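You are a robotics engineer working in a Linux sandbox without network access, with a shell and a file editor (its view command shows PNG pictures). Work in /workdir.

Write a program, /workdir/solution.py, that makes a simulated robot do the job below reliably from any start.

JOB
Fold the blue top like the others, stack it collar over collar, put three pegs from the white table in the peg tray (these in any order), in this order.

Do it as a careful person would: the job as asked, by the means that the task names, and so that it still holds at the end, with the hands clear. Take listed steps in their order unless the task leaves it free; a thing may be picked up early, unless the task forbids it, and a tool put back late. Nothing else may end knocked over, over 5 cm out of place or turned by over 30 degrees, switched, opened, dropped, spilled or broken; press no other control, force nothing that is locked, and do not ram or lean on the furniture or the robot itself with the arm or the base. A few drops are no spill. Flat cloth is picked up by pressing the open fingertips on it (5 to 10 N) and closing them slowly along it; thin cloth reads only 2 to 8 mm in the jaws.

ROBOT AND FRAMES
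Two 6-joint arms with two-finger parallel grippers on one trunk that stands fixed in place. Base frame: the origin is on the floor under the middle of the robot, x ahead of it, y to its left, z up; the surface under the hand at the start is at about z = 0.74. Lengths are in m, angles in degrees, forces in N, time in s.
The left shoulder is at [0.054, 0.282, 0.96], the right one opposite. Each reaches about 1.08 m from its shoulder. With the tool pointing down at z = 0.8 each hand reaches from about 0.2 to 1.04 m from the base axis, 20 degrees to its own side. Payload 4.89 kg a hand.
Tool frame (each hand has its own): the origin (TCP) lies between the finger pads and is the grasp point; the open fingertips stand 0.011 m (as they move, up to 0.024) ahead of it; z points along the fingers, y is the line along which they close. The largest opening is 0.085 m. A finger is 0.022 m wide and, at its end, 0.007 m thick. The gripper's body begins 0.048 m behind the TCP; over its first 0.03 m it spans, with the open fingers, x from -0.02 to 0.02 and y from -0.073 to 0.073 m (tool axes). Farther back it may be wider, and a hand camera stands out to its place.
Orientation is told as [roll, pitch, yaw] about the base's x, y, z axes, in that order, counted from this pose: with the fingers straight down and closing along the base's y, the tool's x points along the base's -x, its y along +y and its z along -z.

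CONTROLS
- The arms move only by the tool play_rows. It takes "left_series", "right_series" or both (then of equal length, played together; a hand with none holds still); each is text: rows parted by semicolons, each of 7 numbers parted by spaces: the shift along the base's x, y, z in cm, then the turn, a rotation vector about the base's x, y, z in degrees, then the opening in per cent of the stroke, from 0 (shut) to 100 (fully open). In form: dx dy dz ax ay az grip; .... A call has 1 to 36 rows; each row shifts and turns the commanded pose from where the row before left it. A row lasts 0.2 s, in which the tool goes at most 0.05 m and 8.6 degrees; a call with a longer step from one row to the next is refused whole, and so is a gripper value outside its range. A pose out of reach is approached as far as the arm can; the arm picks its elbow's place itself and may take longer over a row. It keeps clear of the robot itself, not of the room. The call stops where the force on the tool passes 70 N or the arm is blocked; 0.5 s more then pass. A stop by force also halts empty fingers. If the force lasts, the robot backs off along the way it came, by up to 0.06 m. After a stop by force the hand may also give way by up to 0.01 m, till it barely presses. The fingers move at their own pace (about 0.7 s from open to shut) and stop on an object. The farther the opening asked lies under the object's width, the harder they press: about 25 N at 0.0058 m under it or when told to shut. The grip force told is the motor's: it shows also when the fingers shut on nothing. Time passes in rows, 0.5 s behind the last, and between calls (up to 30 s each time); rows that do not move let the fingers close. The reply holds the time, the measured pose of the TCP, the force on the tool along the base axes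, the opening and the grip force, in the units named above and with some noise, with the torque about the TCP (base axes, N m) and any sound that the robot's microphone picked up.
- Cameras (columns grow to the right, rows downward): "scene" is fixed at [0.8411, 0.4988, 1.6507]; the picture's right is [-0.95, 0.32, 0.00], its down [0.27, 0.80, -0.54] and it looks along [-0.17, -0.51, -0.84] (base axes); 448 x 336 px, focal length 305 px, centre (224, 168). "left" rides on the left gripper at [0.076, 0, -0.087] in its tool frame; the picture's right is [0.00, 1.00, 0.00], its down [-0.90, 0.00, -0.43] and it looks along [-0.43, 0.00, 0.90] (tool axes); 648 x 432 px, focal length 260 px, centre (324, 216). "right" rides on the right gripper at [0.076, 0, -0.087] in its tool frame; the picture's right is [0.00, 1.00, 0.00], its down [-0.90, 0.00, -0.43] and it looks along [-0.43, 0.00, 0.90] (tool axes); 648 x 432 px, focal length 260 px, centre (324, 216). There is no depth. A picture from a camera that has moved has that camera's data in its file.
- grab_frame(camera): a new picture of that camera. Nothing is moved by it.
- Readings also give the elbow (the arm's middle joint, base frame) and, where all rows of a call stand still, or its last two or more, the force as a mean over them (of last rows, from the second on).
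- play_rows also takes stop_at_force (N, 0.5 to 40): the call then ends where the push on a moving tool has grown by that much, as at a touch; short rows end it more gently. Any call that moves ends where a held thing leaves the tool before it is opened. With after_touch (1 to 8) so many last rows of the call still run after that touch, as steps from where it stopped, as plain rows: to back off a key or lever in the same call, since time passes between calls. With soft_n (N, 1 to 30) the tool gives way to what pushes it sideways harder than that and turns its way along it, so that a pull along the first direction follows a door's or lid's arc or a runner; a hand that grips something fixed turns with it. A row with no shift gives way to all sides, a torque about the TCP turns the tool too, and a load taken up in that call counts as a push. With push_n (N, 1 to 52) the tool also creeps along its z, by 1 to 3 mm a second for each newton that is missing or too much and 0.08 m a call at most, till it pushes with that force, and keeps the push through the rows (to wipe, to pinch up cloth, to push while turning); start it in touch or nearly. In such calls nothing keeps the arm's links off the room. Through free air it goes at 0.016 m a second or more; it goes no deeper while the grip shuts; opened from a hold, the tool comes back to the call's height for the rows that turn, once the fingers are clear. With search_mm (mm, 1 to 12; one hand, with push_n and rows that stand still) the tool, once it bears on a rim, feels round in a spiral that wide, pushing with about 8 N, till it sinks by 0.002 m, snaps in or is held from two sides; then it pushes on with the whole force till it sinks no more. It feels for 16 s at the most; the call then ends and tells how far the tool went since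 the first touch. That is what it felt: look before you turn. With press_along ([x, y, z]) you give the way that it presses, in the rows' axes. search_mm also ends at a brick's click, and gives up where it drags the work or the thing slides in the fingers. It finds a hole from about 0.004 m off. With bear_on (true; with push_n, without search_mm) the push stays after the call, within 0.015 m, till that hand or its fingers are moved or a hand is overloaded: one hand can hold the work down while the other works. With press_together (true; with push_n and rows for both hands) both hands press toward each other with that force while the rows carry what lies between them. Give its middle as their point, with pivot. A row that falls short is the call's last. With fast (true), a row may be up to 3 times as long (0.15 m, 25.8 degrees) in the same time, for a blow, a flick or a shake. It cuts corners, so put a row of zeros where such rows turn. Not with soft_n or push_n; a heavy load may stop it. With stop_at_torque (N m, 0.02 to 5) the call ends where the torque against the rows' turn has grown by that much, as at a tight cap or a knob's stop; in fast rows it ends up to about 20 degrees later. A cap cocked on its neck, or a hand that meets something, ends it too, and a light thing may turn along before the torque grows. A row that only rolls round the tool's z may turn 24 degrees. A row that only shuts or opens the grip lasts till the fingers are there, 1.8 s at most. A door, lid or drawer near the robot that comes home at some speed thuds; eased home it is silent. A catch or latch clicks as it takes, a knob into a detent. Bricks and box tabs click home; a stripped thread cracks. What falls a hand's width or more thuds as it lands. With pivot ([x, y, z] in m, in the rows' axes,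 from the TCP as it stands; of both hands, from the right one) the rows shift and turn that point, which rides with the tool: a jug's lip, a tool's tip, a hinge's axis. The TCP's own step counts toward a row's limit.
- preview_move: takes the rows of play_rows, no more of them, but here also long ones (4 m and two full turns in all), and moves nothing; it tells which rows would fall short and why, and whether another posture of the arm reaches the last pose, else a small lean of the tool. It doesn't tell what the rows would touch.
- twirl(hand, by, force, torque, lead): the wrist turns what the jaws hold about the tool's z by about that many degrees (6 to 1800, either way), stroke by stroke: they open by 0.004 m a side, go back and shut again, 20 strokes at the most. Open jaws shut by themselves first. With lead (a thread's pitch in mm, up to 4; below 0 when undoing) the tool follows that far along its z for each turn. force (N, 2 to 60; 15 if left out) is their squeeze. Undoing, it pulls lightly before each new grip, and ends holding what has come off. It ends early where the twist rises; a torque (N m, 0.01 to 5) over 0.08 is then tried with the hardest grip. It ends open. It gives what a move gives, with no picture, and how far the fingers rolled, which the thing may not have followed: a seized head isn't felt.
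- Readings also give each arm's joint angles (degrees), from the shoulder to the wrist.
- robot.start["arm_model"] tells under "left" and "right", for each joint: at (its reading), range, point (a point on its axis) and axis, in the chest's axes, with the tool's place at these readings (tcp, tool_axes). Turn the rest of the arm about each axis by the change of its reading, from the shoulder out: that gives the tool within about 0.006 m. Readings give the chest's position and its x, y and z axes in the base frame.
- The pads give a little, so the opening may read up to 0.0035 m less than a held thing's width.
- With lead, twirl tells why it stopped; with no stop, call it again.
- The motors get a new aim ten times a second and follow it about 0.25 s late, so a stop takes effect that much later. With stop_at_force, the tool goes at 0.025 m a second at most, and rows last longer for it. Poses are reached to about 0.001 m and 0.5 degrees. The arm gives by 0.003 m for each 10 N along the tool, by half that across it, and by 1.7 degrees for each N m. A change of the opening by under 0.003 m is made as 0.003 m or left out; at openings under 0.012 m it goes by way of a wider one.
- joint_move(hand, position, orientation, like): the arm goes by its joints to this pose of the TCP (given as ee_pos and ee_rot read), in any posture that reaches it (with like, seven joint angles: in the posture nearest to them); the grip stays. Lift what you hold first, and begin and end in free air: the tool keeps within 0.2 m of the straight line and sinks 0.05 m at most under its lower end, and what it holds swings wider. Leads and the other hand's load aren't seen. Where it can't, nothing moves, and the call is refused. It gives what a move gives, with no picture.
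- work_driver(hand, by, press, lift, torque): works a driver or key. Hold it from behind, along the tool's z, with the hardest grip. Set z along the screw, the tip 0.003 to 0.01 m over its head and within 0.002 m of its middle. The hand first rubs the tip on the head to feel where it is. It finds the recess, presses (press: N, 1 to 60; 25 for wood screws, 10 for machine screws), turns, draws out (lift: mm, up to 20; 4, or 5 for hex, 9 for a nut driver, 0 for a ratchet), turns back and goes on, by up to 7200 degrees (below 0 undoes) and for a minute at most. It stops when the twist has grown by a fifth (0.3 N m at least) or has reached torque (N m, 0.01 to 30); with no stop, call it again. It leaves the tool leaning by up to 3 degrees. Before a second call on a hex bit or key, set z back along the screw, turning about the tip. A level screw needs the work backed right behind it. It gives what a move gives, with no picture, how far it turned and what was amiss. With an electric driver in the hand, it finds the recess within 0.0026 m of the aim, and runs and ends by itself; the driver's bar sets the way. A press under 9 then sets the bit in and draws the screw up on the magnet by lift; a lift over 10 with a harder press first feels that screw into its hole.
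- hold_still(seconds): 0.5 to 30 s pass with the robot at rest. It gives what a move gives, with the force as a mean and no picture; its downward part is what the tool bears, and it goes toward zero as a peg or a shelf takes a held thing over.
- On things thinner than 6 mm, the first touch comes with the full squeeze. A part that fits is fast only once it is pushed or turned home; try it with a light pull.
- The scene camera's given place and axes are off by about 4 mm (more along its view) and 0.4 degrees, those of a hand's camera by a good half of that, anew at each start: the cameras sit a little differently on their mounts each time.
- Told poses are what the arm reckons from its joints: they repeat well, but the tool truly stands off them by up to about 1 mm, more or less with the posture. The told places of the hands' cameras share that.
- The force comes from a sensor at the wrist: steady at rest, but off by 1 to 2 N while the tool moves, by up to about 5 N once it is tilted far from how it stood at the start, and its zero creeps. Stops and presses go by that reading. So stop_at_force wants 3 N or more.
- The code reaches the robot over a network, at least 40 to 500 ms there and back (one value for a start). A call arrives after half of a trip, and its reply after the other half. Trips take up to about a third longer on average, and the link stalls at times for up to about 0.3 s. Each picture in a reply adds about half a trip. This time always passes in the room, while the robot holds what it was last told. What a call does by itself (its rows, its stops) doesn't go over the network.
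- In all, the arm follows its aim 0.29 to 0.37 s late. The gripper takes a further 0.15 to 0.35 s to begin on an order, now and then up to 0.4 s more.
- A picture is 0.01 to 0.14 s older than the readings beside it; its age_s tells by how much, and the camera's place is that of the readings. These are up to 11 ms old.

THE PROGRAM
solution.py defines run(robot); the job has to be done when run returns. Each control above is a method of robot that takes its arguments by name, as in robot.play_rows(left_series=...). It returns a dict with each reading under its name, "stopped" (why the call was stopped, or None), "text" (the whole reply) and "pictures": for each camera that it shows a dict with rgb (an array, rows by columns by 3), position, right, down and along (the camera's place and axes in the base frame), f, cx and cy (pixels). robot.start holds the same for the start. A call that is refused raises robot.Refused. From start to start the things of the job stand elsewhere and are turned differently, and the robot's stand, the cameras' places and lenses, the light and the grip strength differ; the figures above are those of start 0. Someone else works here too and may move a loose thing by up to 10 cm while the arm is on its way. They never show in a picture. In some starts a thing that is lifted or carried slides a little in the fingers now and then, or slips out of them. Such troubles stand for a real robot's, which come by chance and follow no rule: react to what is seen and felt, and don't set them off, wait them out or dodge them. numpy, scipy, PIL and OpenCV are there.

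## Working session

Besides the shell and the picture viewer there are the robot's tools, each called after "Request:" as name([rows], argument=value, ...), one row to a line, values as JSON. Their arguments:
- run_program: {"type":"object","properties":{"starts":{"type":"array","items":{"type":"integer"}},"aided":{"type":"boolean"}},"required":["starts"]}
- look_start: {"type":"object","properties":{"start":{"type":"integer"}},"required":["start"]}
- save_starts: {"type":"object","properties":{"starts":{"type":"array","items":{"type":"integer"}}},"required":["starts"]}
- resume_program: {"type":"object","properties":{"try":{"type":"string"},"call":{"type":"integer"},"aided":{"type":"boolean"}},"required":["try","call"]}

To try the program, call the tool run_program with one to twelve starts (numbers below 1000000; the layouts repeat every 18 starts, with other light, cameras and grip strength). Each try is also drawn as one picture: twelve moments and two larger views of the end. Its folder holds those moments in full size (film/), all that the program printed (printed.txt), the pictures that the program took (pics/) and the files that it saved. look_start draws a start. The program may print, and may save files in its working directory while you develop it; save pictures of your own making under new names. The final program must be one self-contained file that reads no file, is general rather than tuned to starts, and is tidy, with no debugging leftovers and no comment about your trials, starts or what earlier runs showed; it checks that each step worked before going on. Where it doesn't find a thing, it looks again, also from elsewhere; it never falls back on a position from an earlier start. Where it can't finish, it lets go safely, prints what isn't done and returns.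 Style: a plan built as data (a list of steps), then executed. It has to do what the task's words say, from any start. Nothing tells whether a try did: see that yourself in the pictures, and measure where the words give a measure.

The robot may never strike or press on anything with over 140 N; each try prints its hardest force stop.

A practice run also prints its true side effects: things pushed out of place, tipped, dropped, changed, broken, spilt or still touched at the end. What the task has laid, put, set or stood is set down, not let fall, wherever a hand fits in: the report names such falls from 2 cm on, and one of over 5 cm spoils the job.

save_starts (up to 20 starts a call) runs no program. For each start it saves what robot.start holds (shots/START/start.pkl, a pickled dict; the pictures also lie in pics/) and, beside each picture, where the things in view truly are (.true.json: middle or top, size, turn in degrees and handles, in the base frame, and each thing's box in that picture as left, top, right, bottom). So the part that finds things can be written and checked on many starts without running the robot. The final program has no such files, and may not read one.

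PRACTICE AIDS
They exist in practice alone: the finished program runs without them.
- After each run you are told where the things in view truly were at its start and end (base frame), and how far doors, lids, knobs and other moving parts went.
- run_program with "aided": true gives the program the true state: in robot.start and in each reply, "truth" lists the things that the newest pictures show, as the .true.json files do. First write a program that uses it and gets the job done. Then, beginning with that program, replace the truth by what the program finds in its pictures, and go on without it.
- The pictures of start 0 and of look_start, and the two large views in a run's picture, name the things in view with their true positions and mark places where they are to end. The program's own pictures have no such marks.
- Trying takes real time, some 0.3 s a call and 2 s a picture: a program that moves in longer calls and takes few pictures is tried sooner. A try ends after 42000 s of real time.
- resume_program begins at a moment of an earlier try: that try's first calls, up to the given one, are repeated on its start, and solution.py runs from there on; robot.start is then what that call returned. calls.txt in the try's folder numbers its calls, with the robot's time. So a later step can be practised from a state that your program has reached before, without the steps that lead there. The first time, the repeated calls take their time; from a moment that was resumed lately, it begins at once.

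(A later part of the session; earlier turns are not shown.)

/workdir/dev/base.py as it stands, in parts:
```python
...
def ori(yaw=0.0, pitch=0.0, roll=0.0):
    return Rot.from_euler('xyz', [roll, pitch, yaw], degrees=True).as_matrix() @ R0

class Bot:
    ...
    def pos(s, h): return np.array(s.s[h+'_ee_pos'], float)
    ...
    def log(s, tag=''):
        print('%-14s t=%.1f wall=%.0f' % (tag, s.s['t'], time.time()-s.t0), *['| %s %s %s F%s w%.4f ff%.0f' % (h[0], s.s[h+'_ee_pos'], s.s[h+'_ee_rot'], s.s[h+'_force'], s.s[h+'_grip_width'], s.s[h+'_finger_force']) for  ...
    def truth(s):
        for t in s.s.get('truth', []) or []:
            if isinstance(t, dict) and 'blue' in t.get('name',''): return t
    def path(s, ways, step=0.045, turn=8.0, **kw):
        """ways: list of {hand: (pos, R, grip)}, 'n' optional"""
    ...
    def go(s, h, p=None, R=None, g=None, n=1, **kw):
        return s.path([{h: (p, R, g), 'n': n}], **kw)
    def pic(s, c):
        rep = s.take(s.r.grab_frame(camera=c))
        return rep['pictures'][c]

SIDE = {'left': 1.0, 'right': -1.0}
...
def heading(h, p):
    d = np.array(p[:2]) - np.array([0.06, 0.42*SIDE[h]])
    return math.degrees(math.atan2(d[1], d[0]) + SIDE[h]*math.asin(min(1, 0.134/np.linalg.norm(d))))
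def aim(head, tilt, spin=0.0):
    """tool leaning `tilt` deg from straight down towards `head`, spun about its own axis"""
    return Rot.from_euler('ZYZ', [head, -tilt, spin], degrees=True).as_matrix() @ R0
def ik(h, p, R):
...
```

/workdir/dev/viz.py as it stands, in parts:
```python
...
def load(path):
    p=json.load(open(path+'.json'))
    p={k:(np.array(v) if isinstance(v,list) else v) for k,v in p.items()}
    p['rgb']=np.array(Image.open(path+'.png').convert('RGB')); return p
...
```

View /workdir/pics/s.png

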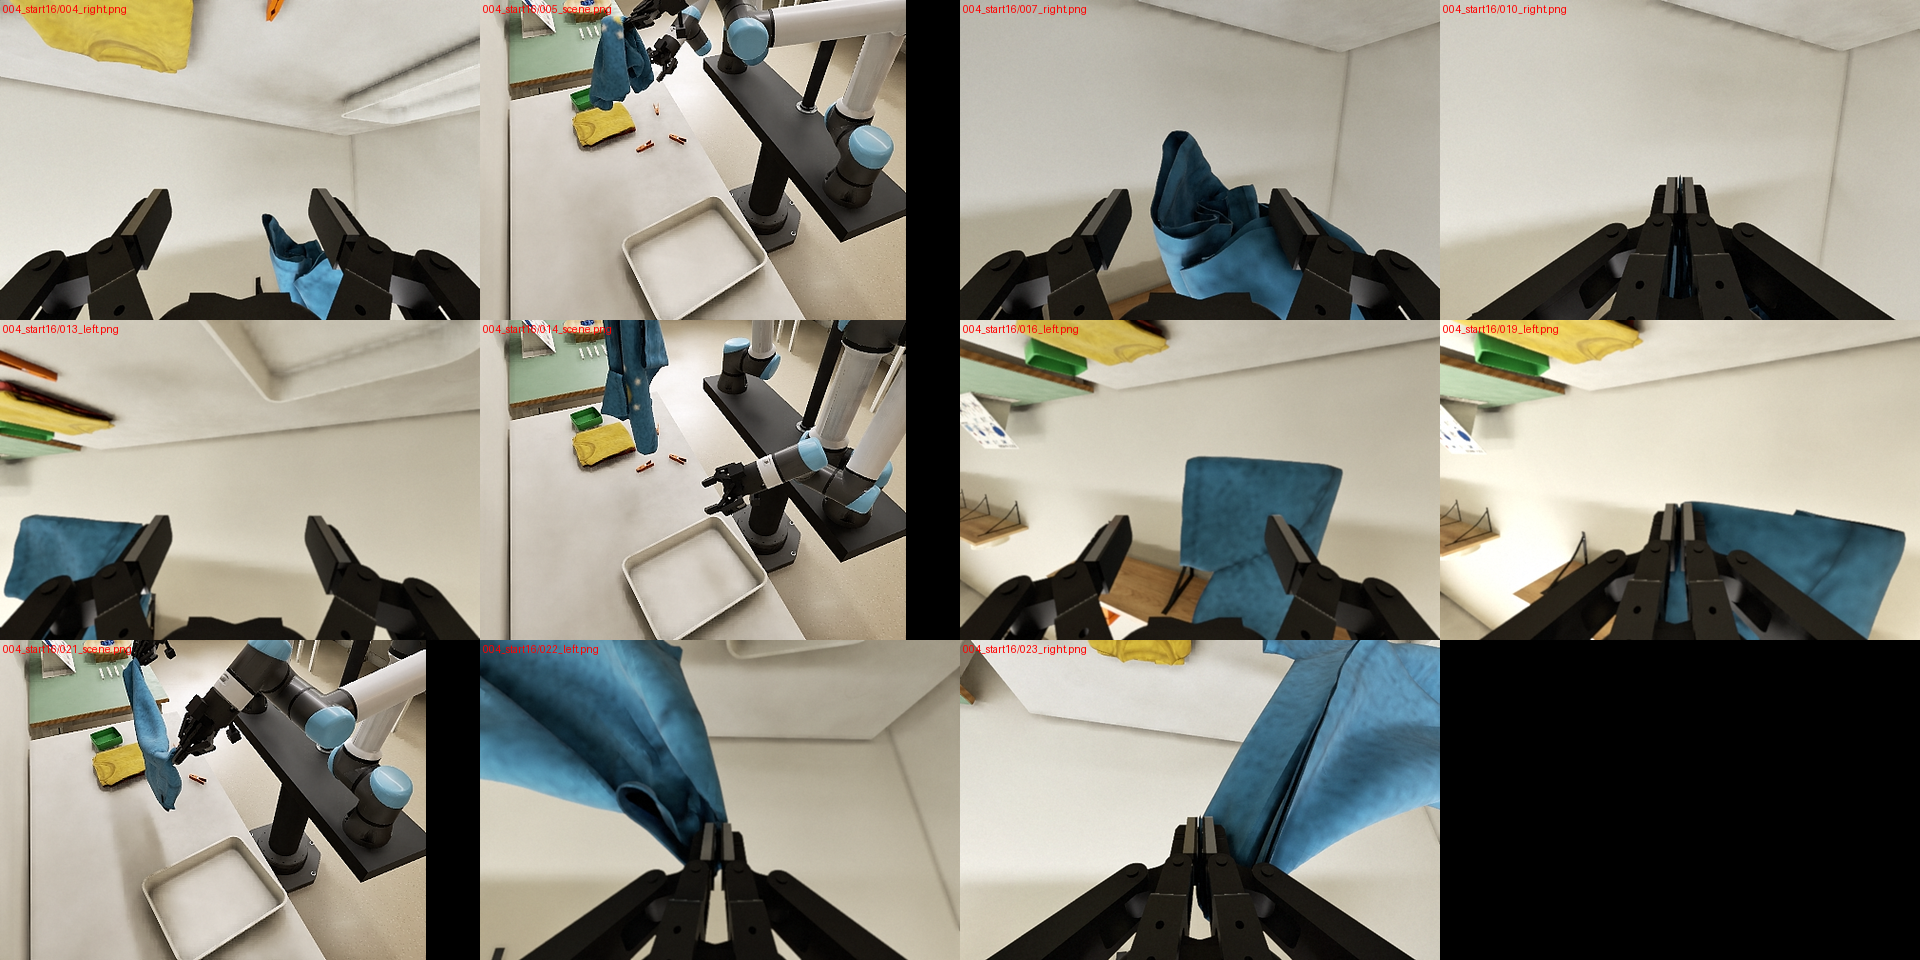

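Request:
save_starts(starts=[19,37,55,73,91,109,127,145,163,181,199])

```text
shots/19: start.pkl, pics/000_scene.true.json, pics/000_right.true.json, pics/000_left.true.json
shots/37: start.pkl, pics/000_scene.true.json, pics/000_right.true.json, pics/000_left.true.json
shots/55: start.pkl, pics/000_scene.true.json, pics/000_right.true.json, pics/000_left.true.json
shots/73: start.pkl, pics/000_scene.true.json, pics/000_right.true.json, pics/000_left.true.json
shots/91: start.pkl, pics/000_scene.true.json, pics/000_right.true.json, pics/000_left.true.json
shots/109: start.pkl, pics/000_scene.true.json, pics/000_right.true.json, pics/000_left.true.json
shots/127: start.pkl, pics/000_scene.true.json, pics/000_right.true.json, pics/000_left.true.json
shots/145: start.pkl, pics/000_scene.true.json, pics/000_right.true.json, pics/000_left.true.json
shots/163: start.pkl, pics/000_scene.true.json, pics/000_right.true.json, pics/000_left.true.json
shots/181: start.pkl, pics/000_scene.true.json, pics/000_right.true.json, pics/000_left.true.json
shots/199: start.pkl, pics/000_scene.true.json, pics/000_right.true.json, pics/000_left.true.json
```

```bash
cd /workdir && python3 -c "
import pickle,json
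for i in [1,19,37,55,73,91,109,127,145,163,181,199]:
    s=pickle.load(open(f'shots/{i}/start.pkl','rb')); p=s['pictures']
    t=json.load(open(f'shots/{i}/pics/000_left.true.json'))['things']
    print(i,s['left_ee_pos'],p['scene']['position'],p['scene']['f'],p['left']['f'],p['right']['f'],p['left']['position'],t[0]['own_corners'][0],t[1]['centre'])
"; cat runs/004_start1/pics/000_left.json
```

```text
1 [0.5098, 0.233, 1.0463] [0.9027 0.6346 1.465 ] 352.2 260.1 260.1 [0.4337 0.2333 1.133 ] [0.503, 0.312, 0.746] [0.732, -0.132, 0.748]
19 [0.5191, 0.2115, 1.0497] [0.1353 0.7123 1.4018] 397.6 260.1 260.1 [0.4432 0.2109 1.1365] [0.503, 0.312, 0.746] [0.732, -0.132, 0.748]
37 [0.6069, 0.2821, 1.0303] [ 0.2416 -0.8649  1.4062] 310.4 260.1 260.1 [0.5314 0.2815 1.1165] [0.503, 0.312, 0.746] [0.732, -0.132, 0.748]
55 [0.5808, 0.294, 1.0752] [0.9121 0.495  1.6029] 345.4 260.1 260.1 [0.5056 0.2942 1.1617] [0.503, 0.312, 0.746] [0.732, -0.132, 0.748]
73 [0.6453, 0.3037, 1.0911] [ 0.8064 -0.5148  1.7227] 311.3 260.1 260.1 [0.5691 0.3041 1.1778] [0.503, 0.312, 0.746] [0.732, -0.132, 0.748]
91 [0.6448, 0.3069, 1.0839] [0.9318 0.3975 1.6608] 347.6 260.1 260.1 [0.5687 0.3073 1.1704] [0.503, 0.312, 0.746] [0.732, -0.132, 0.748]
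109 [0.594, 0.1894, 1.0978] [ 0.2017 -0.8213  1.4537] 392.6 260.1 260.1 [0.518  0.1895 1.1845] [0.503, 0.312, 0.746] [0.732, -0.132, 0.748]
127 [0.5941, 0.2979, 1.0446] [0.9179 0.6423 1.4425] 359.2 260.1 260.1 [0.5185 0.2979 1.1313] [0.503, 0.312, 0.746] [0.732, -0.132, 0.748]
145 [0.4948, 0.2641, 1.0996] [0.6195 0.5605 1.6649] 286.5 260.1 260.1 [0.4189 0.2635 1.1866] [0.503, 0.312, 0.746] [0.732, -0.132, 0.748]
163 [0.6047, 0.2868, 1.0286] [ 0.1485 -0.8197  1.4234] 346.7 260.1 260.1 [0.5288 0.2869 1.115 ] [0.503, 0.312, 0.746] [0.732, -0.132, 0.748]
181 [0.5241, 0.1988, 1.0726] [ 0.2193 -0.84    1.435 ] 329.0 260.1 260.1 [0.4488 0.1993 1.1589] [0.503, 0.312, 0.746] [0.732, -0.132, 0.748]
199 [0.5795, 0.2314, 1.0692] [ 0.8088 -0.7208  1.5586] 311.9 260.1 260.1 [0.5043 0.2316 1.1557] [0.503, 0.312, 0.746] [0.732, -0.132, 0.748]
{"position": [0.4337, 0.2333, 1.133], "right": [0.0002, 1.0, 0.0002], "down": [0.9035, -0.0003, 0.4287], "along": [0.4287, 0.0001, -0.9035], "f": 260.1, "cx": 324.0, "cy": 216.0, "age_s": 0.057}
```

```bash
cd /workdir && cat >> dev/base.py <<'EOF'

from scipy import ndimage as ndi
TZ = 0.74
def ext(w): return 0.011 + 0.93*(math.sqrt(0.0571**2 - (w/2-0.005)**2) - 0.043)
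def pct(w): return min(100.0, w/0.085*100)
def P(xy, z): return np.array([xy[0], xy[1], z], float)
def unit(v): v = np.array(v, float); return v/np.linalg.norm(v)
def ang(v): return math.degrees(math.atan2(v[1], v[0]))
def vec(a): return np.array([math.cos(math.radians(a)), math.sin(math.radians(a))])
def wrap(a, m=360): return (a + m/2) % m - m/2
def lean(head, t): return Rot.from_rotvec(-t*np.append(vec(head+90), 0), degrees=True).as_matrix()
def reach(h, p, yaw, tmin=0):
    hd = heading(h, p)
    for t in range(tmin, 91, 3):
        R = lean(hd, t) @ ori(yaw)
        if ik(h, p, R)['D'] < 0.79: break
    return R
def jaw_yaw(h, p, d, bias=None):
    """yaw so that the jaws close along d, camera preferably outside"""
    ref = heading(h, p) - SIDE[h]*35 if bias is None else bias
    return ref + wrap(ang(d) - 90 - ref, 180)
def project(p, X):
    d = np.asarray(X, float) - p['position']; z = d @ p['along']
    return p['cx'] + p['f']*(d @ p['right'])/z, p['cy'] + p['f']*(d @ p['down'])/z, z
def blue_pts(p, z=0.745, res=0.002):
    im = cv2.GaussianBlur(p['rgb'], (0, 0), 0.8).astype('f4')
    r = (im[..., 2]-im[..., 0])/(im[..., 2]+im[..., 0]+20)
    m = (r > 0.2).astype('f4')
    X, Y = np.meshgrid(np.arange(0.2, 1.2, res), np.arange(-0.6, 0.6, res), indexing='ij')
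    u, v, d = project(p, np.stack([X, Y, np.full_like(X, z)], -1))
    M = cv2.remap(m, (u-.5).astype('f4'), (v-.5).astype('f4'), cv2.INTER_LINEAR) > 0.5
    lab, n = ndi.label(M)
    if n == 0: return np.zeros((0, 2))
    M = ndi.binary_fill_holes(lab == 1+np.argmax(np.bincount(lab.ravel())[1:]))
    return np.stack([X[M], Y[M]], -1)
EOF
cat > dev/e3.py <<'EOF'
FS = [352.2, 397.6, 310.4, 345.4, 311.3, 347.6, 392.6, 359.2, 286.5, 346.7, 329.0, 311.9]
def run(robot):
    b = Bot(robot); k = int(np.argmin([abs(f - robot.start['pictures']['scene']['f']) for f in FS]))
    OPEN = [0.045, 0.032, 0.058][k % 3]; FRAC = [0.5, 0.7][k % 2]; HEMFIRST = k % 4 >= 2; TR = 'abc'[(k//4) % 3]
    print('variant', k, OPEN, FRAC, HEMFIRST, TR)
    yaw = {'left': 0, 'right': 0}
    def W(h, xy, z, g=None, y=None, tmin=0):
        if y is not None: yaw[h] = y
        return (P(xy, z), reach(h, P(xy, z), yaw[h], tmin), g)
    def show(tag):
        t = b.truth(); print(tag, t and (t['own_corners'], t['neck'], t['lies_open'], t['top_z'])); return t
    def pinch(spots, w=OPEN, zt=TZ, pre=()):
        """spots: hand -> (edge point, inward direction)"""
        for attempt in range(2):
            z = zt + ext(w) - 0.0003 - attempt*0.001
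            c = {h: np.array(e[:2]) + unit(d)*(w/2 - 0.008 + attempt*0.012) for h, (e, d) in spots.items()}
            b.path(list(pre) + [{h: W(h, c[h], z+0.05, pct(w), jaw_yaw(h, c[h], spots[h][1])) for h in c}, {**{h: W(h, c[h], z+0.008) for h in c}}, {**{h: W(h, c[h], z) for h in c}, 'n': 2}])
            b.log('press'); pre = ()
            b.path([{**{h: W(h, c[h], z + ext(0)-ext(w) + 0.0005, 0) for h in c}, 'n': 5}, {**{h: W(h, c[h], z + ext(0)-ext(w) + 0.002) for h in c}, 'n': 3}, {**{h: W(h, c[h], z + 0.015) for h in c}, 'n': 2}])
            b.log('pinched')
            for h in c: b.pic(h)
            spots = {h: s for h, s in spots.items() if b.s[h+'_grip_width'] < 0.0008}
            if not spots: return
        raise RuntimeError('pinch failed')
    def look(tag, pre=()):
        b.path(list(pre) + [{'left': (P([0.55, 0.16], 1.17), ori(0, 3), 100), 'right': (P([0.55, -0.12], 1.17), ori(0, 3), 100)}]); b.log(tag)
        yaw['left'] = yaw['right'] = 0
        pl = b.pic('left'); pr = b.pic('right')
        return show(tag), blue_pts(pl), blue_pts(pr)
    t = b.truth(); c = np.array(t['centre'])
    for p in [x for x in robot.start['truth'] if x['name'] == 'peg']:
        i = [x['centre'] for x in robot.start['truth'] if x['name'] == 'peg'].index(p['centre']); q = p['centre']
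        y = jaw_yaw('right', q, vec(p['yaw']), 20); tray = np.array([0.45, -0.461]) + vec(146)*0.027*(i-1)
        b.path([{'right': W('right', q, 0.85, 60, y)}, {'right': W('right', q, 0.765)}, {'right': (None, None, 15)}]); b.log('peg')
        b.path([{'right': W('right', q, 0.87)}, {'right': W('right', tray, 0.87, None, 56)}, {'right': W('right', tray, 0.773)}, {'right': (None, None, 32)}, {'right': W('right', tray, 0.9)}]); b.log('dropped')
    try:
        b.path([{'left': W('left', c, 0.88, 70, 0), 'right': W('right', [0.56, -0.3], 1.0, 100, 0)}]); b.log('near')
        b.path([{'left': W('left', c, 0.79)}, {'left': W('left', c, 0.791, 0), 'n': 3}, {'left': W('left', c, 0.793), 'n': 4}, {'left': W('left', c + [0, -0.05, 0], 1.1)}, {'left': W('left', [0.62, -0.06], 1.08)},
                {'left': W('left', [0.62, -0.04], 1.02)}, {'left': W('left', [0.62, 0.2], 0.86), 'right': W('right', [0.56, -0.2], 0.98)}]); b.log('lay1')
        b.pic('right'); t = show('lay1')
        def far_corner(t, h):
            oc = np.array(t['own_corners']); i = int(np.argmax(np.linalg.norm(oc - b.pos(h), axis=1))); print('corner', i); return oc[i], (b.pos(h) - oc[i])[:2]
        pinch({'right': far_corner(t, 'left')})
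        b.path([{'left': (None, None, 70), 'right': (b.pos('right') + [0, 0, 0.04],), 'n': 3}, {'left': W('left', [0.55, 0.4], 1.0), 'right': W('right', [0.62, 0.05], 1.0)}, {'right': W('right', [0.62, 0.17], 1.33, None, 0, 50)},
                {'right': W('right', [0.62, 0.16], 1.27, None, 0, 45)}, {'right': W('right', [0.62, -0.18], 1.0), 'left': W('left', [0.56, 0.25], 0.98, 100)}]); b.log('lay2')
        b.pic('left'); t = show('lay2')
        pinch({'left': far_corner(t, 'right')})
        b.path([{'left': W('left', [0.75, 0.24], 1.14), 'right': W('right', [0.75, -0.22], 1.14)}, {'left': W('left', [0.82, 0.26], 1.1, None, 0), 'right': W('right', [0.82, -0.21], 1.1, None, 0)},
                {'left': W('left', [0.48, 0.25], 0.83), 'right': W('right', [0.48, -0.21], 0.83)}, {'left': W('left', [0.41, 0.25], 0.78), 'right': W('right', [0.41, -0.21], 0.78)}]); b.log('lay3')
        t, pl, pr = look('diag', [{'left': (b.pos('left') + [0, 0, .005], None, 60), 'right': (b.pos('right') + [0, 0, .005], None, 60), 'n': 3}, {'left': (b.pos('left') + [0, 0, .1],), 'right': (b.pos('right') + [0, 0, .1],)}])
        oc = np.array(t['own_corners'])[:, :2]; nk = np.array(t['neck'][:2])
        sl, sr = sorted(oc[2:], key=lambda p: -p[1]); ax = unit(sl - sr); inw = np.array([-ax[1], ax[0]])
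        pinch({'left': (nk + FRAC*(sl-nk), inw), 'right': (nk + FRAC*(sr-nk), inw)})
        d = np.linalg.norm(b.pos('left') - b.pos('right'))/2; yc = 0.02; print('half span', d)
        def both(x, z, d, g=None, y=None): return {h: W(h, [x, yc + SIDE[h]*d], z, g, None if y is None else -SIDE[h]*y) for h in SIDE}
        b.path([both(0.72, 1.22, d, None, 90), both(0.9, 1.2, d + 0.005), both(0.9, 1.17, d + 0.005), both(0.55, 0.86, d), both(0.42, 0.775, d)]); b.log('lay4')
        t, pl, pr = look('flat', [dict(both(0.42, 0.78, d, 55), n=3), both(0.42, 0.88, d)])
        oc = np.array(t['own_corners'])[:, :2]; nk = np.array(t['neck'][:2])
        if t['lies_open'] < 0.75: return
        u = unit(oc[:2].mean(0) - nk); v = np.array([-u[1], u[0]])
        hem = dict(zip(('left', 'right'), sorted(oc[:2], key=lambda p: -p[1]))); pts = {'left': pl, 'right': pr}
        F = 0.095
        def fold(h, e, part=1.0):
            s = SIDE[h]; p = b.pos(h)[:2]; lat = (e - nk) @ v*s; land = 2*F - lat + 0.018; now = (p - nk) @ v*s
            q = p + v*s*(land - now); r = (now - land)/2; print('fold', h, lat, now, land)
            return [W(h, p + (q-p)*a, 0.768 + r*z) for a, z in ((0.2, 0.55), (0.5, 0.8), (0.8, 0.55), (1, 0.12))] + [W(h, q, 0.775, 45), W(h, q, 0.776), W(h, q, 0.776+0.001), W(h, q, 0.85)]
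        def do_hem():
            e = {h: hem[h] - u*0.03 for h in SIDE}
            pinch({h: (e[h], -v*SIDE[h]) for h in SIDE})
            for h in SIDE: b.path([{h: w} for w in fold(h, e[h])] + [{h: W(h, e[h] + v*SIDE[h]*0.05, 0.88)}])
            look('hem')
        def do_sleeves():
            e = {}
            for h in SIDE:
                dd = v*SIDE[h]*0.9 + u*0.43; q = pts[h][(pts[h] - nk) @ u < 0.22]; sc = q @ dd; m = q[sc > sc.max() - 0.02].mean(0); e[h] = m + unit(dd)*0.01
            pinch({h: (e[h], -v*SIDE[h]) for h in SIDE})
            for h in SIDE: b.path([{h: w} for w in fold(h, e[h])] + [{h: W(h, e[h], 0.88)}])
            look('sleeves')
        for f in ([do_hem, do_sleeves] if HEMFIRST else [do_sleeves, do_hem]): f()
        t = b.truth(); nk = np.array(t['neck'][:2]); hm = np.array(t['own_corners'])[:2, :2].mean(0); L = (hm - nk) @ u; print('L', L)
        pinch({h: (nk + v*SIDE[h]*0.082 + u*0.003, u) for h in SIDE})
        def two(a, z, g=None): return {h: W(h, nk + u*a + v*SIDE[h]*0.082, z, g) for h in SIDE}
        t, pl, pr = look('half', [two(0.07, 0.87), two(0.22, 0.94), two(L - 0.1, 0.87), two(L - 0.01, 0.785), dict(two(L - 0.01, 0.787, 50), n=3), two(L - 0.01, 0.9)])
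        a = (pr - nk) @ u; s = (pr - nk) @ v; a0, a1 = np.percentile(a, [1, 99]); s0, s1 = np.percentile(s, [1, 99]); print('bundle', a1-a0, s1-s0)
        C = np.array([0.72, -0.38]); pu = vec(-21); pv = vec(69); h = 'right'; rot = -21 - ang(u)
        b.go('left', P([0.5, 0.35], 1.1))
        if TR == 'a':
            pinch({h: (nk + u*a0 + v*(s0+s1)/2, u)}, w=0.06); y = yaw[h]
            way = [W(h, nk + u*(a0+0.1) + v*(s0+s1)/2, 1.04), W(h, C + pu*0.15, 1.05, None, y+rot), W(h, C + pu*0.14, 1.02), W(h, C - pu*0.04, 0.86), W(h, C - pu*0.11, 0.812)]
            b.path([{h: w} for w in way[:2]]); b.pic('scene'); b.go('left', P([0.6, 0.1], 1.0), aim(-50, 50)); b.pic('left')
            b.path([{h: w} for w in way[2:]] + [{h: W(h, C - pu*0.11, 0.814, 60), 'n': 3}, {h: W(h, C - pu*0.11, 0.95)}])
        elif TR == 'c':
            pinch({h: (nk + u*(a0+a1)/2 + v*s0, v)}, w=0.06); y = yaw[h]; p = b.pos(h)[:2]
            b.path([{h: w} for w in [W(h, p - v*0.01, 0.88), W(h, C + pv*0.12, 0.9, None, y+rot), W(h, C - pv*0.04, 0.87), W(h, C - pv*0.1, 0.812)]] + [{h: W(h, C - pv*0.1, 0.814, 60), 'n': 3}, {h: W(h, C - pv*0.1, 0.95)}])
        else:
            e = nk + u*a0 + v*(s0+s1)/2; T = 55; w = 0.06
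            def S(xy, z, hd, tilt, w, g=None):
                R = aim(hd, tilt, 90); low = R[:, 2]*ext(w) + R[:, 1]*np.sign(-R[2, 1])*(w/2 + 0.007)
                return (P(xy, z) - low, R, g)
            hd = ang(u)
            b.path([{h: S(e - u*0.03, 0.83, hd, T, w, pct(w))}, {h: S(e - u*0.03, 0.742, hd, T, w)}]); b.log('low')
            b.path([{h: S(e - u*0.025, 0.7395, hd, T, w)}, {h: S(e + u*0.045, 0.7395, hd, T, w), 'step': 0.02}]); b.log('under'); b.pic(h)
            b.path([{h: S(e + u*0.045, 0.742, hd, T, 0.01, 0), 'n': 4}, {h: S(e + u*0.045, 0.744, hd, T, 0.01), 'n': 3}]); b.log('shut'); b.pic(h)
            b.path([{h: S(e + u*0.1, 1.02, hd, 35, 0.01)}, {h: S(C + pu*0.14, 1.03, -21, 35, 0.01)}]); b.pic('scene'); b.go('left', P([0.6, 0.1], 1.0), aim(-50, 50)); b.pic('left')
            b.path([{h: S(C + pu*0.13, 0.99, -21, 35, 0.01)}, {h: S(C - pu*0.02, 0.84, -21, 50, 0.01)}, {h: S(C - pu*0.085, 0.785, -21, 60, 0.01)}, {h: S(C - pu*0.085, 0.784, -21, 60, 0.04, pct(0.04)), 'n': 4}, {h: S(C - pu*0.17, 0.783, -21, 60, 0.04)}, {h: S(C - pu*0.17, 0.9, -21, 50, 0.04)}])
        b.go(h, P(C - pu*0.07, 1.05), ori(-21), 100); b.pic(h); show('end'); b.log('end')
    except Exception as e:
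        import traceback; traceback.print_exc(); b.pic('scene')
EOF
cat > dev/mock.py <<'EOF'
import sys, pickle, json, numpy as np, copy
from scipy.spatial.transform import Rotation as Rot
src = open('solution.py').read(); G = {}; exec(compile(src, 'solution.py', 'exec'), G)
class Mock:
    class Refused(Exception): pass
    def __init__(s, i, truths):
        s.start = pickle.load(open(f'shots/{i}/start.pkl', 'rb')); s.truths = truths
        th = {}
        for c in ('left', 'right', 'scene'):
            for t in json.load(open(f'shots/{i}/pics/000_{c}.true.json'))['things']: th[(t['name'], str(t.get('centre')))] = t
        s.start['truth'] = list(th.values()); s.s = {k: v for k, v in s.start.items() if k != 'pictures'}; s.n = 0
    def play_rows(s, **kw):
        s.n += 1
        for h in ('left', 'right'):
            if h+'_series' not in kw: continue
            rows = np.array([[float(x) for x in r.split()] for r in kw[h+'_series'].split(';')]); assert len(rows) <= 36
            p = np.array(s.s[h+'_ee_pos']); r, pi, y = s.s[h+'_ee_rot']; R = G['ori'](y, pi, r); bad = None
            for r in rows:
                assert np.linalg.norm(r[:3]) <= 5 and np.linalg.norm(r[3:6]) <= 8.6 and 0 <= r[6] <= 100, r
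                p = p + r[:3]/100; R = Rot.from_rotvec(r[3:6], degrees=True).as_matrix() @ R
                k = G['ik'](h, p, R)
                if 'q' not in k or k['q'][2] > 150 or abs(k['q'][5]) > 170 or not 15 < k['q'][4] < 165: bad = (h, p.round(3), k.get('q'), k['D'])
            if bad: print('   BAD call', s.n, bad)
            s.s[h+'_ee_pos'] = p.round(3).tolist(); s.s[h+'_ee_rot'] = Rot.from_matrix(R @ G['R0']).as_euler('xyz', degrees=True).round(1).tolist()
            s.s[h+'_grip_width'] = max(0.003, rows[-1, 6]*0.00085)
        s.s['t'] += len(rows)*0.2 + 0.6
        return dict(s.s)
    def grab_frame(s, camera):
        if s.truths: s.s['truth'] = [s.truths(s)]
        return dict(s.s, pictures={camera: s.start['pictures'][camera]})
EOF
cat dev/base.py dev/e3.py > solution.py; python3 - <<'EOF' 2>&1 | cut -c1-170 | egrep -v "^(press|pinched|peg|dropped)"
exec(open('dev/mock.py').read())
def tr(s):
    t=s.s['t']
    if s.n<13: oc=[[.6,0,.74],[.62,-.08,.74],[.6,0,.74],[.6,0,.74]]; nk=[.6,0,.74]
    elif s.n<17: oc=[[.6,0,.74],[.62,-.18,1.0],[.6,0,.74],[.62,.17,.74]]; nk=[.6,0,.74]
    elif s.n<22: oc=[[.6,0,.74],[.41,-.21,.74],[.75,-.1,.74],[.41,.25,.74]]; nk=[.65,0.15,.74]
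    else: oc=[[.85,.165,.74],[.85,-.125,.74],[.5,-.22,.74],[.5,.26,.74]]; nk=[.42,0.02,.74]
    return dict(name='blue',own_corners=oc,neck=nk,lies_open=.9,top_z=0)
G['blue_pts']=lambda p: np.array([[x,y] for x in np.arange(.45,.62,.01) for y in np.arange(-.2,.25,.01)])
for i in (1,73,145):
    m=Mock(i,tr); G['run'](m)
EOF
```

```text
variant 0 0.045 0.5 False a
near           t=27.0 wall=0 | l [0.548, 0.42, 0.88] [0.0, 0.0, 0.0] F[0.0, 0.0, 0.0] w0.0595 ff0 | r [0.56, -0.3, 1.0] [0.0, 0.0, -0.0] F[0.0, 0.0, 0.0] w0.0850 ff0 None
lay1           t=34.6 wall=0 | l [0.62, 0.2, 0.86] [0.0, 0.0, 0.0] F[0.0, 0.0, 0.0] w0.0030 ff0 | r [0.56, -0.2, 0.98] [0.0, 0.0, 0.0] F[0.0, 0.0, 0.0] w0.0850 ff0 None
lay1 ([[0.6, 0, 0.74], [0.62, -0.08, 0.74], [0.6, 0, 0.74], [0.6, 0, 0.74]], [0.6, 0, 0.74], 0.9, 0)
corner 1
lay2           t=45.8 wall=0 | l [0.56, 0.25, 0.98] [0.0, 0.0, 0.0] F[0.0, 0.0, 0.0] w0.0850 ff0 | r [0.62, -0.18, 1.0] [-0.0, -0.0, 0.0] F[0.0, 0.0, 0.0] w0.0030 ff0 Non
lay2 ([[0.6, 0, 0.74], [0.62, -0.08, 0.74], [0.6, 0, 0.74], [0.6, 0, 0.74]], [0.6, 0, 0.74], 0.9, 0)
corner 0
lay3           t=56.8 wall=0 | l [0.41, 0.25, 0.78] [0.0, 0.0, 0.0] F[0.0, 0.0, 0.0] w0.0030 ff0 | r [0.41, -0.21, 0.78] [0.0, 0.0, 0.0] F[0.0, 0.0, 0.0] w0.0030 ff0 None
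diag           t=60.2 wall=0 | l [0.55, 0.16, 1.17] [0.0, 3.0, 0.0] F[0.0, 0.0, 0.0] w0.0850 ff0 | r [0.55, -0.12, 1.17] [0.0, 3.0, 0.0] F[0.0, 0.0, 0.0] w0.0850 ff0 None
diag ([[0.6, 0, 0.74], [0.62, -0.18, 1.0], [0.6, 0, 0.74], [0.62, 0.17, 0.74]], [0.6, 0, 0.74], 0.9, 0)
half span 0.04279310692155922
lay4           t=73.6 wall=0 | l [0.42, 0.063, 0.775] [0.0, -0.0, -90.0] F[0.0, 0.0, 0.0] w0.0030 ff0 | r [0.42, -0.023, 0.775] [-0.0, -0.0, 90.0] F[0.0, 0.0, 0.0] w0.003
flat           t=77.8 wall=0 | l [0.55, 0.16, 1.17] [-0.0, 3.0, -0.0] F[0.0, 0.0, 0.0] w0.0850 ff0 | r [0.55, -0.12, 1.17] [0.0, 3.0, 0.0] F[0.0, 0.0, 0.0] w0.0850 ff0 No
flat ([[0.6, 0, 0.74], [0.41, -0.21, 0.74], [0.75, -0.1, 0.74], [0.41, 0.25, 0.74]], [0.65, 0.15, 0.74], 0.9, 0)
fold left 0.08082469749152324 0.06664557578447641 0.12717530250847675
fold right 0.17820463948430074 0.1638185751571875 0.029795360515699264
sleeves        t=94.2 wall=0 | l [0.55, 0.16, 1.17] [0.0, 3.0, -0.0] F[0.0, 0.0, 0.0] w0.0850 ff0 | r [0.55, -0.12, 1.17] [0.0, 3.0, -0.0] F[0.0, 0.0, 0.0] w0.0850 ff0 No
sleeves ([[0.85, 0.165, 0.74], [0.85, -0.125, 0.74], [0.5, -0.22, 0.74], [0.5, 0.26, 0.74]], [0.42, 0.02, 0.74], 0.9, 0)
fold left 0.030680827726868934 0.016107434556606168 0.17731917227313107
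fold right 0.03068082772686895 0.016601736781094646 0.17731917227313104
hem            t=112.2 wall=0 | l [0.55, 0.16, 1.17] [0.0, 3.0, -0.0] F[0.0, 0.0, 0.0] w0.0850 ff0 | r [0.55, -0.12, 1.17] [0.0, 3.0, -0.0] F[0.0, 0.0, 0.0] w0.0850 ff0 N
hem ([[0.85, 0.165, 0.74], [0.85, -0.125, 0.74], [0.5, -0.22, 0.74], [0.5, 0.26, 0.74]], [0.42, 0.02, 0.74], 0.9, 0)
L -0.21254995653003103
half           t=130.4 wall=0 | l [0.55, 0.16, 1.17] [-0.0, 3.0, -0.0] F[0.0, 0.0, 0.0] w0.0850 ff0 | r [0.55, -0.119, 1.17] [-0.0, 3.0, 0.0] F[0.0, 0.0, 0.0] w0.0850 ff0
half ([[0.85, 0.165, 0.74], [0.85, -0.125, 0.74], [0.5, -0.22, 0.74], [0.5, 0.26, 0.74]], [0.42, 0.02, 0.74], 0.9, 0)
bundle 0.4228908934637278 0.31789428302066514
   BAD call 37 ('right', array([ 0.723, -0.158,  1.045]), array([ 10.7,  29.6,  66.6,  96.2,  90. , 171. ]), 0.6829554858709368)
end ([[0.85, 0.165, 0.74], [0.85, -0.125, 0.74], [0.5, -0.22, 0.74], [0.5, 0.26, 0.74]], [0.42, 0.02, 0.74], 0.9, 0)
end            t=153.6 wall=0 | l [0.6, 0.1, 1.0] [-0.0, -50.0, -50.0] F[0.0, 0.0, 0.0] w0.0850 ff0 | r [0.655, -0.355, 1.05] [0.0, 0.0, -21.0] F[0.0, 0.0, 0.0] w0.0850 f
variant 4 0.032 0.5 False b
near           t=27.2 wall=0 | l [0.548, 0.42, 0.88] [0.0, 0.0, 0.0] F[0.0, 0.0, 0.0] w0.0595 ff0 | r [0.56, -0.3, 1.0] [0.0, 0.0, -0.0] F[0.0, 0.0, 0.0] w0.0850 ff0 None
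lay1           t=34.8 wall=0 | l [0.62, 0.2, 0.86] [0.0, 0.0, 0.0] F[0.0, 0.0, 0.0] w0.0030 ff0 | r [0.56, -0.2, 0.98] [0.0, 0.0, 0.0] F[0.0, 0.0, 0.0] w0.0850 ff0 None
lay1 ([[0.6, 0, 0.74], [0.62, -0.08, 0.74], [0.6, 0, 0.74], [0.6, 0, 0.74]], [0.6, 0, 0.74], 0.9, 0)
corner 1
lay2           t=46.0 wall=0 | l [0.56, 0.25, 0.98] [0.0, 0.0, 0.0] F[0.0, 0.0, 0.0] w0.0850 ff0 | r [0.62, -0.18, 1.0] [-0.0, -0.0, 0.0] F[0.0, 0.0, 0.0] w0.0030 ff0 Non
lay2 ([[0.6, 0, 0.74], [0.62, -0.08, 0.74], [0.6, 0, 0.74], [0.6, 0, 0.74]], [0.6, 0, 0.74], 0.9, 0)
corner 0
lay3           t=56.8 wall=0 | l [0.41, 0.25, 0.78] [0.0, 0.0, 0.0] F[0.0, 0.0, 0.0] w0.0030 ff0 | r [0.41, -0.21, 0.78] [0.0, 0.0, 0.0] F[0.0, 0.0, 0.0] w0.0030 ff0 None
diag           t=60.2 wall=0 | l [0.55, 0.16, 1.17] [0.0, 3.0, 0.0] F[0.0, 0.0, 0.0] w0.0850 ff0 | r [0.55, -0.12, 1.17] [0.0, 3.0, 0.0] F[0.0, 0.0, 0.0] w0.0850 ff0 None
diag ([[0.6, 0, 0.74], [0.62, -0.18, 1.0], [0.6, 0, 0.74], [0.62, 0.17, 0.74]], [0.6, 0, 0.74], 0.9, 0)
half span 0.04279310692155922
lay4           t=73.6 wall=0 | l [0.42, 0.063, 0.775] [0.0, -0.0, -90.0] F[0.0, 0.0, 0.0] w0.0030 ff0 | r [0.42, -0.023, 0.775] [-0.0, -0.0, 90.0] F[0.0, 0.0, 0.0] w0.003
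flat           t=77.8 wall=0 | l [0.55, 0.16, 1.17] [-0.0, 3.0, -0.0] F[0.0, 0.0, 0.0] w0.0850 ff0 | r [0.55, -0.12, 1.17] [0.0, 3.0, 0.0] F[0.0, 0.0, 0.0] w0.0850 ff0 No
flat ([[0.6, 0, 0.74], [0.41, -0.21, 0.74], [0.75, -0.1, 0.74], [0.41, 0.25, 0.74]], [0.65, 0.15, 0.74], 0.9, 0)
fold left 0.08082469749152324 0.07247493305258151 0.12717530250847675
fold right 0.17820463948430074 0.17051722254422055 0.029795360515699264
sleeves        t=94.6 wall=0 | l [0.55, 0.16, 1.17] [0.0, 3.0, -0.0] F[0.0, 0.0, 0.0] w0.0850 ff0 | r [0.55, -0.12, 1.17] [0.0, 3.0, -0.0] F[0.0, 0.0, 0.0] w0.0850 ff0 No
sleeves ([[0.85, 0.165, 0.74], [0.85, -0.125, 0.74], [0.5, -0.22, 0.74], [0.5, 0.26, 0.74]], [0.42, 0.02, 0.74], 0.9, 0)
fold left 0.030680827726868934 0.02280608194363923 0.17731917227313107
fold right 0.03068082772686895 0.022431094049199764 0.17731917227313104
hem            t=112.6 wall=0 | l [0.55, 0.16, 1.17] [0.0, 3.0, -0.0] F[0.0, 0.0, 0.0] w0.0850 ff0 | r [0.55, -0.12, 1.17] [0.0, 3.0, -0.0] F[0.0, 0.0, 0.0] w0.0850 ff0 N
hem ([[0.85, 0.165, 0.74], [0.85, -0.125, 0.74], [0.5, -0.22, 0.74], [0.5, 0.26, 0.74]], [0.42, 0.02, 0.74], 0.9, 0)
L -0.21254995653003103
half           t=130.8 wall=0 | l [0.55, 0.16, 1.17] [-0.0, 3.0, -0.0] F[0.0, 0.0, 0.0] w0.0850 ff0 | r [0.55, -0.119, 1.17] [-0.0, 3.0, 0.0] F[0.0, 0.0, 0.0] w0.0850 ff0
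half ([[0.85, 0.165, 0.74], [0.85, -0.125, 0.74], [0.5, -0.22, 0.74], [0.5, 0.26, 0.74]], [0.42, 0.02, 0.74], 0.9, 0)
bundle 0.4228908934637278 0.31789428302066514
   BAD call 35 ('right', array([0.646, 0.225, 0.783]), None, 0.9991380925394658)
low            t=135.6 wall=0 | l [0.5, 0.35, 1.1] [0.0, 3.0, 0.0] F[0.0, 0.0, 0.0] w0.0850 ff0 | r [0.646, 0.225, 0.783] [-55.0, 0.0, -29.6] F[0.0, 0.0, 0.0] w0.0600 ff0
   BAD call 36 ('right', array([0.609, 0.16 , 0.781]), None, 0.924489892175965)
under          t=137.2 wall=0 | l [0.5, 0.35, 1.1] [0.0, 3.0, 0.0] F[0.0, 0.0, 0.0] w0.0850 ff0 | r [0.609, 0.16, 0.781] [-55.0, 0.0, -29.6] F[0.0, 0.0, 0.0] w0.0600 ff0 
   BAD call 37 ('right', array([0.619, 0.176, 0.768]), None, 0.9426509882504792)
shut           t=139.2 wall=0 | l [0.5, 0.35, 1.1] [0.0, 3.0, 0.0] F[0.0, 0.0, 0.0] w0.0850 ff0 | r [0.619, 0.176, 0.768] [-55.0, 0.0, -29.6] F[0.0, 0.0, 0.0] w0.0030 ff0
   BAD call 38 ('right', array([0.624, 0.042, 1.048]), None, 0.8192187210549954)
end ([[0.85, 0.165, 0.74], [0.85, -0.125, 0.74], [0.5, -0.22, 0.74], [0.5, 0.26, 0.74]], [0.42, 0.02, 0.74], 0.9, 0)
end            t=153.6 wall=0 | l [0.6, 0.1, 1.0] [-0.0, -50.0, -50.0] F[0.0, 0.0, 0.0] w0.0850 ff0 | r [0.655, -0.355, 1.05] [-0.0, -0.0, -21.0] F[0.0, 0.0, 0.0] w0.0850
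variant 8 0.058 0.5 False c
near           t=27.0 wall=0 | l [0.548, 0.42, 0.88] [0.0, 0.0, -0.0] F[0.0, 0.0, 0.0] w0.0595 ff0 | r [0.56, -0.3, 1.0] [0.0, 0.0, -0.0] F[0.0, 0.0, 0.0] w0.0850 ff0 Non
lay1           t=34.6 wall=0 | l [0.62, 0.2, 0.86] [0.0, 0.0, 0.0] F[0.0, 0.0, 0.0] w0.0030 ff0 | r [0.56, -0.2, 0.98] [0.0, 0.0, 0.0] F[0.0, 0.0, 0.0] w0.0850 ff0 None
lay1 ([[0.6, 0, 0.74], [0.62, -0.08, 0.74], [0.6, 0, 0.74], [0.6, 0, 0.74]], [0.6, 0, 0.74], 0.9, 0)
corner 1
lay2           t=46.0 wall=0 | l [0.56, 0.25, 0.98] [0.0, 0.0, 0.0] F[0.0, 0.0, 0.0] w0.0850 ff0 | r [0.62, -0.18, 1.0] [-0.0, -0.0, 0.0] F[0.0, 0.0, 0.0] w0.0030 ff0 Non
lay2 ([[0.6, 0, 0.74], [0.62, -0.08, 0.74], [0.6, 0, 0.74], [0.6, 0, 0.74]], [0.6, 0, 0.74], 0.9, 0)
corner 0
lay3           t=57.0 wall=0 | l [0.41, 0.25, 0.78] [0.0, 0.0, 0.0] F[0.0, 0.0, 0.0] w0.0030 ff0 | r [0.41, -0.21, 0.78] [0.0, 0.0, 0.0] F[0.0, 0.0, 0.0] w0.0030 ff0 None
diag           t=60.4 wall=0 | l [0.55, 0.16, 1.17] [0.0, 3.0, 0.0] F[0.0, 0.0, 0.0] w0.0850 ff0 | r [0.55, -0.12, 1.17] [0.0, 3.0, 0.0] F[0.0, 0.0, 0.0] w0.0850 ff0 None
diag ([[0.6, 0, 0.74], [0.62, -0.18, 1.0], [0.6, 0, 0.74], [0.62, 0.17, 0.74]], [0.6, 0, 0.74], 0.9, 0)
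half span 0.04279310692155922
lay4           t=73.8 wall=0 | l [0.42, 0.063, 0.775] [0.0, -0.0, -90.0] F[0.0, 0.0, 0.0] w0.0030 ff0 | r [0.42, -0.023, 0.775] [-0.0, -0.0, 90.0] F[0.0, 0.0, 0.0] w0.003
flat           t=78.0 wall=0 | l [0.55, 0.16, 1.17] [-0.0, 3.0, -0.0] F[0.0, 0.0, 0.0] w0.0850 ff0 | r [0.55, -0.12, 1.17] [0.0, 3.0, 0.0] F[0.0, 0.0, 0.0] w0.0850 ff0 No
flat ([[0.6, 0, 0.74], [0.41, -0.21, 0.74], [0.75, -0.1, 0.74], [0.41, 0.25, 0.74]], [0.65, 0.15, 0.74], 0.9, 0)
fold left 0.08082469749152324 0.059946928397443366 0.12717530250847675
fold right 0.17820463948430074 0.15711992777015446 0.029795360515699264
sleeves        t=94.4 wall=0 | l [0.55, 0.16, 1.17] [0.0, 3.0, -0.0] F[0.0, 0.0, 0.0] w0.0850 ff0 | r [0.55, -0.12, 1.17] [0.0, 3.0, -0.0] F[0.0, 0.0, 0.0] w0.0850 ff0 No
sleeves ([[0.85, 0.165, 0.74], [0.85, -0.125, 0.74], [0.5, -0.22, 0.74], [0.5, 0.26, 0.74]], [0.42, 0.02, 0.74], 0.9, 0)
fold left 0.030680827726868934 0.010278077288501063 0.17731917227313107
fold right 0.03068082772686895 0.009903089394061582 0.17731917227313104
hem            t=112.4 wall=0 | l [0.55, 0.16, 1.17] [0.0, 3.0, -0.0] F[0.0, 0.0, 0.0] w0.0850 ff0 | r [0.55, -0.12, 1.17] [0.0, 3.0, -0.0] F[0.0, 0.0, 0.0] w0.0850 ff0 N
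hem ([[0.85, 0.165, 0.74], [0.85, -0.125, 0.74], [0.5, -0.22, 0.74], [0.5, 0.26, 0.74]], [0.42, 0.02, 0.74], 0.9, 0)
L -0.21254995653003103
half           t=130.6 wall=0 | l [0.55, 0.16, 1.17] [-0.0, 3.0, -0.0] F[0.0, 0.0, 0.0] w0.0850 ff0 | r [0.55, -0.119, 1.17] [-0.0, 3.0, 0.0] F[0.0, 0.0, 0.0] w0.0850 ff0
half ([[0.85, 0.165, 0.74], [0.85, -0.125, 0.74], [0.5, -0.22, 0.74], [0.5, 0.26, 0.74]], [0.42, 0.02, 0.74], 0.9, 0)
bundle 0.4228908934637278 0.31789428302066514
   BAD call 37 ('right', array([ 0.684, -0.473,  0.95 ]), array([ -17.2,   21.5,   93.1,  114.6,   90. , -176.2]), 0.5621305770039386)
   BAD call 38 ('right', array([ 0.683, -0.468,  0.954]), array([-16.8,  21. ,  93.2, 114.2,  90. , 176.4]), 0.5621160718836398)
end ([[0.85, 0.165, 0.74], [0.85, -0.125, 0.74], [0.5, -0.22, 0.74], [0.5, 0.26, 0.74]], [0.42, 0.02, 0.74], 0.9, 0)
end            t=149.6 wall=0 | l [0.5, 0.35, 1.1] [0.0, 3.0, 0.0] F[0.0, 0.0, 0.0] w0.0850 ff0 | r [0.655, -0.355, 1.05] [0.0, 0.0, -21.0] F[0.0, 0.0, 0.0] w0.0850 ff0 N
```

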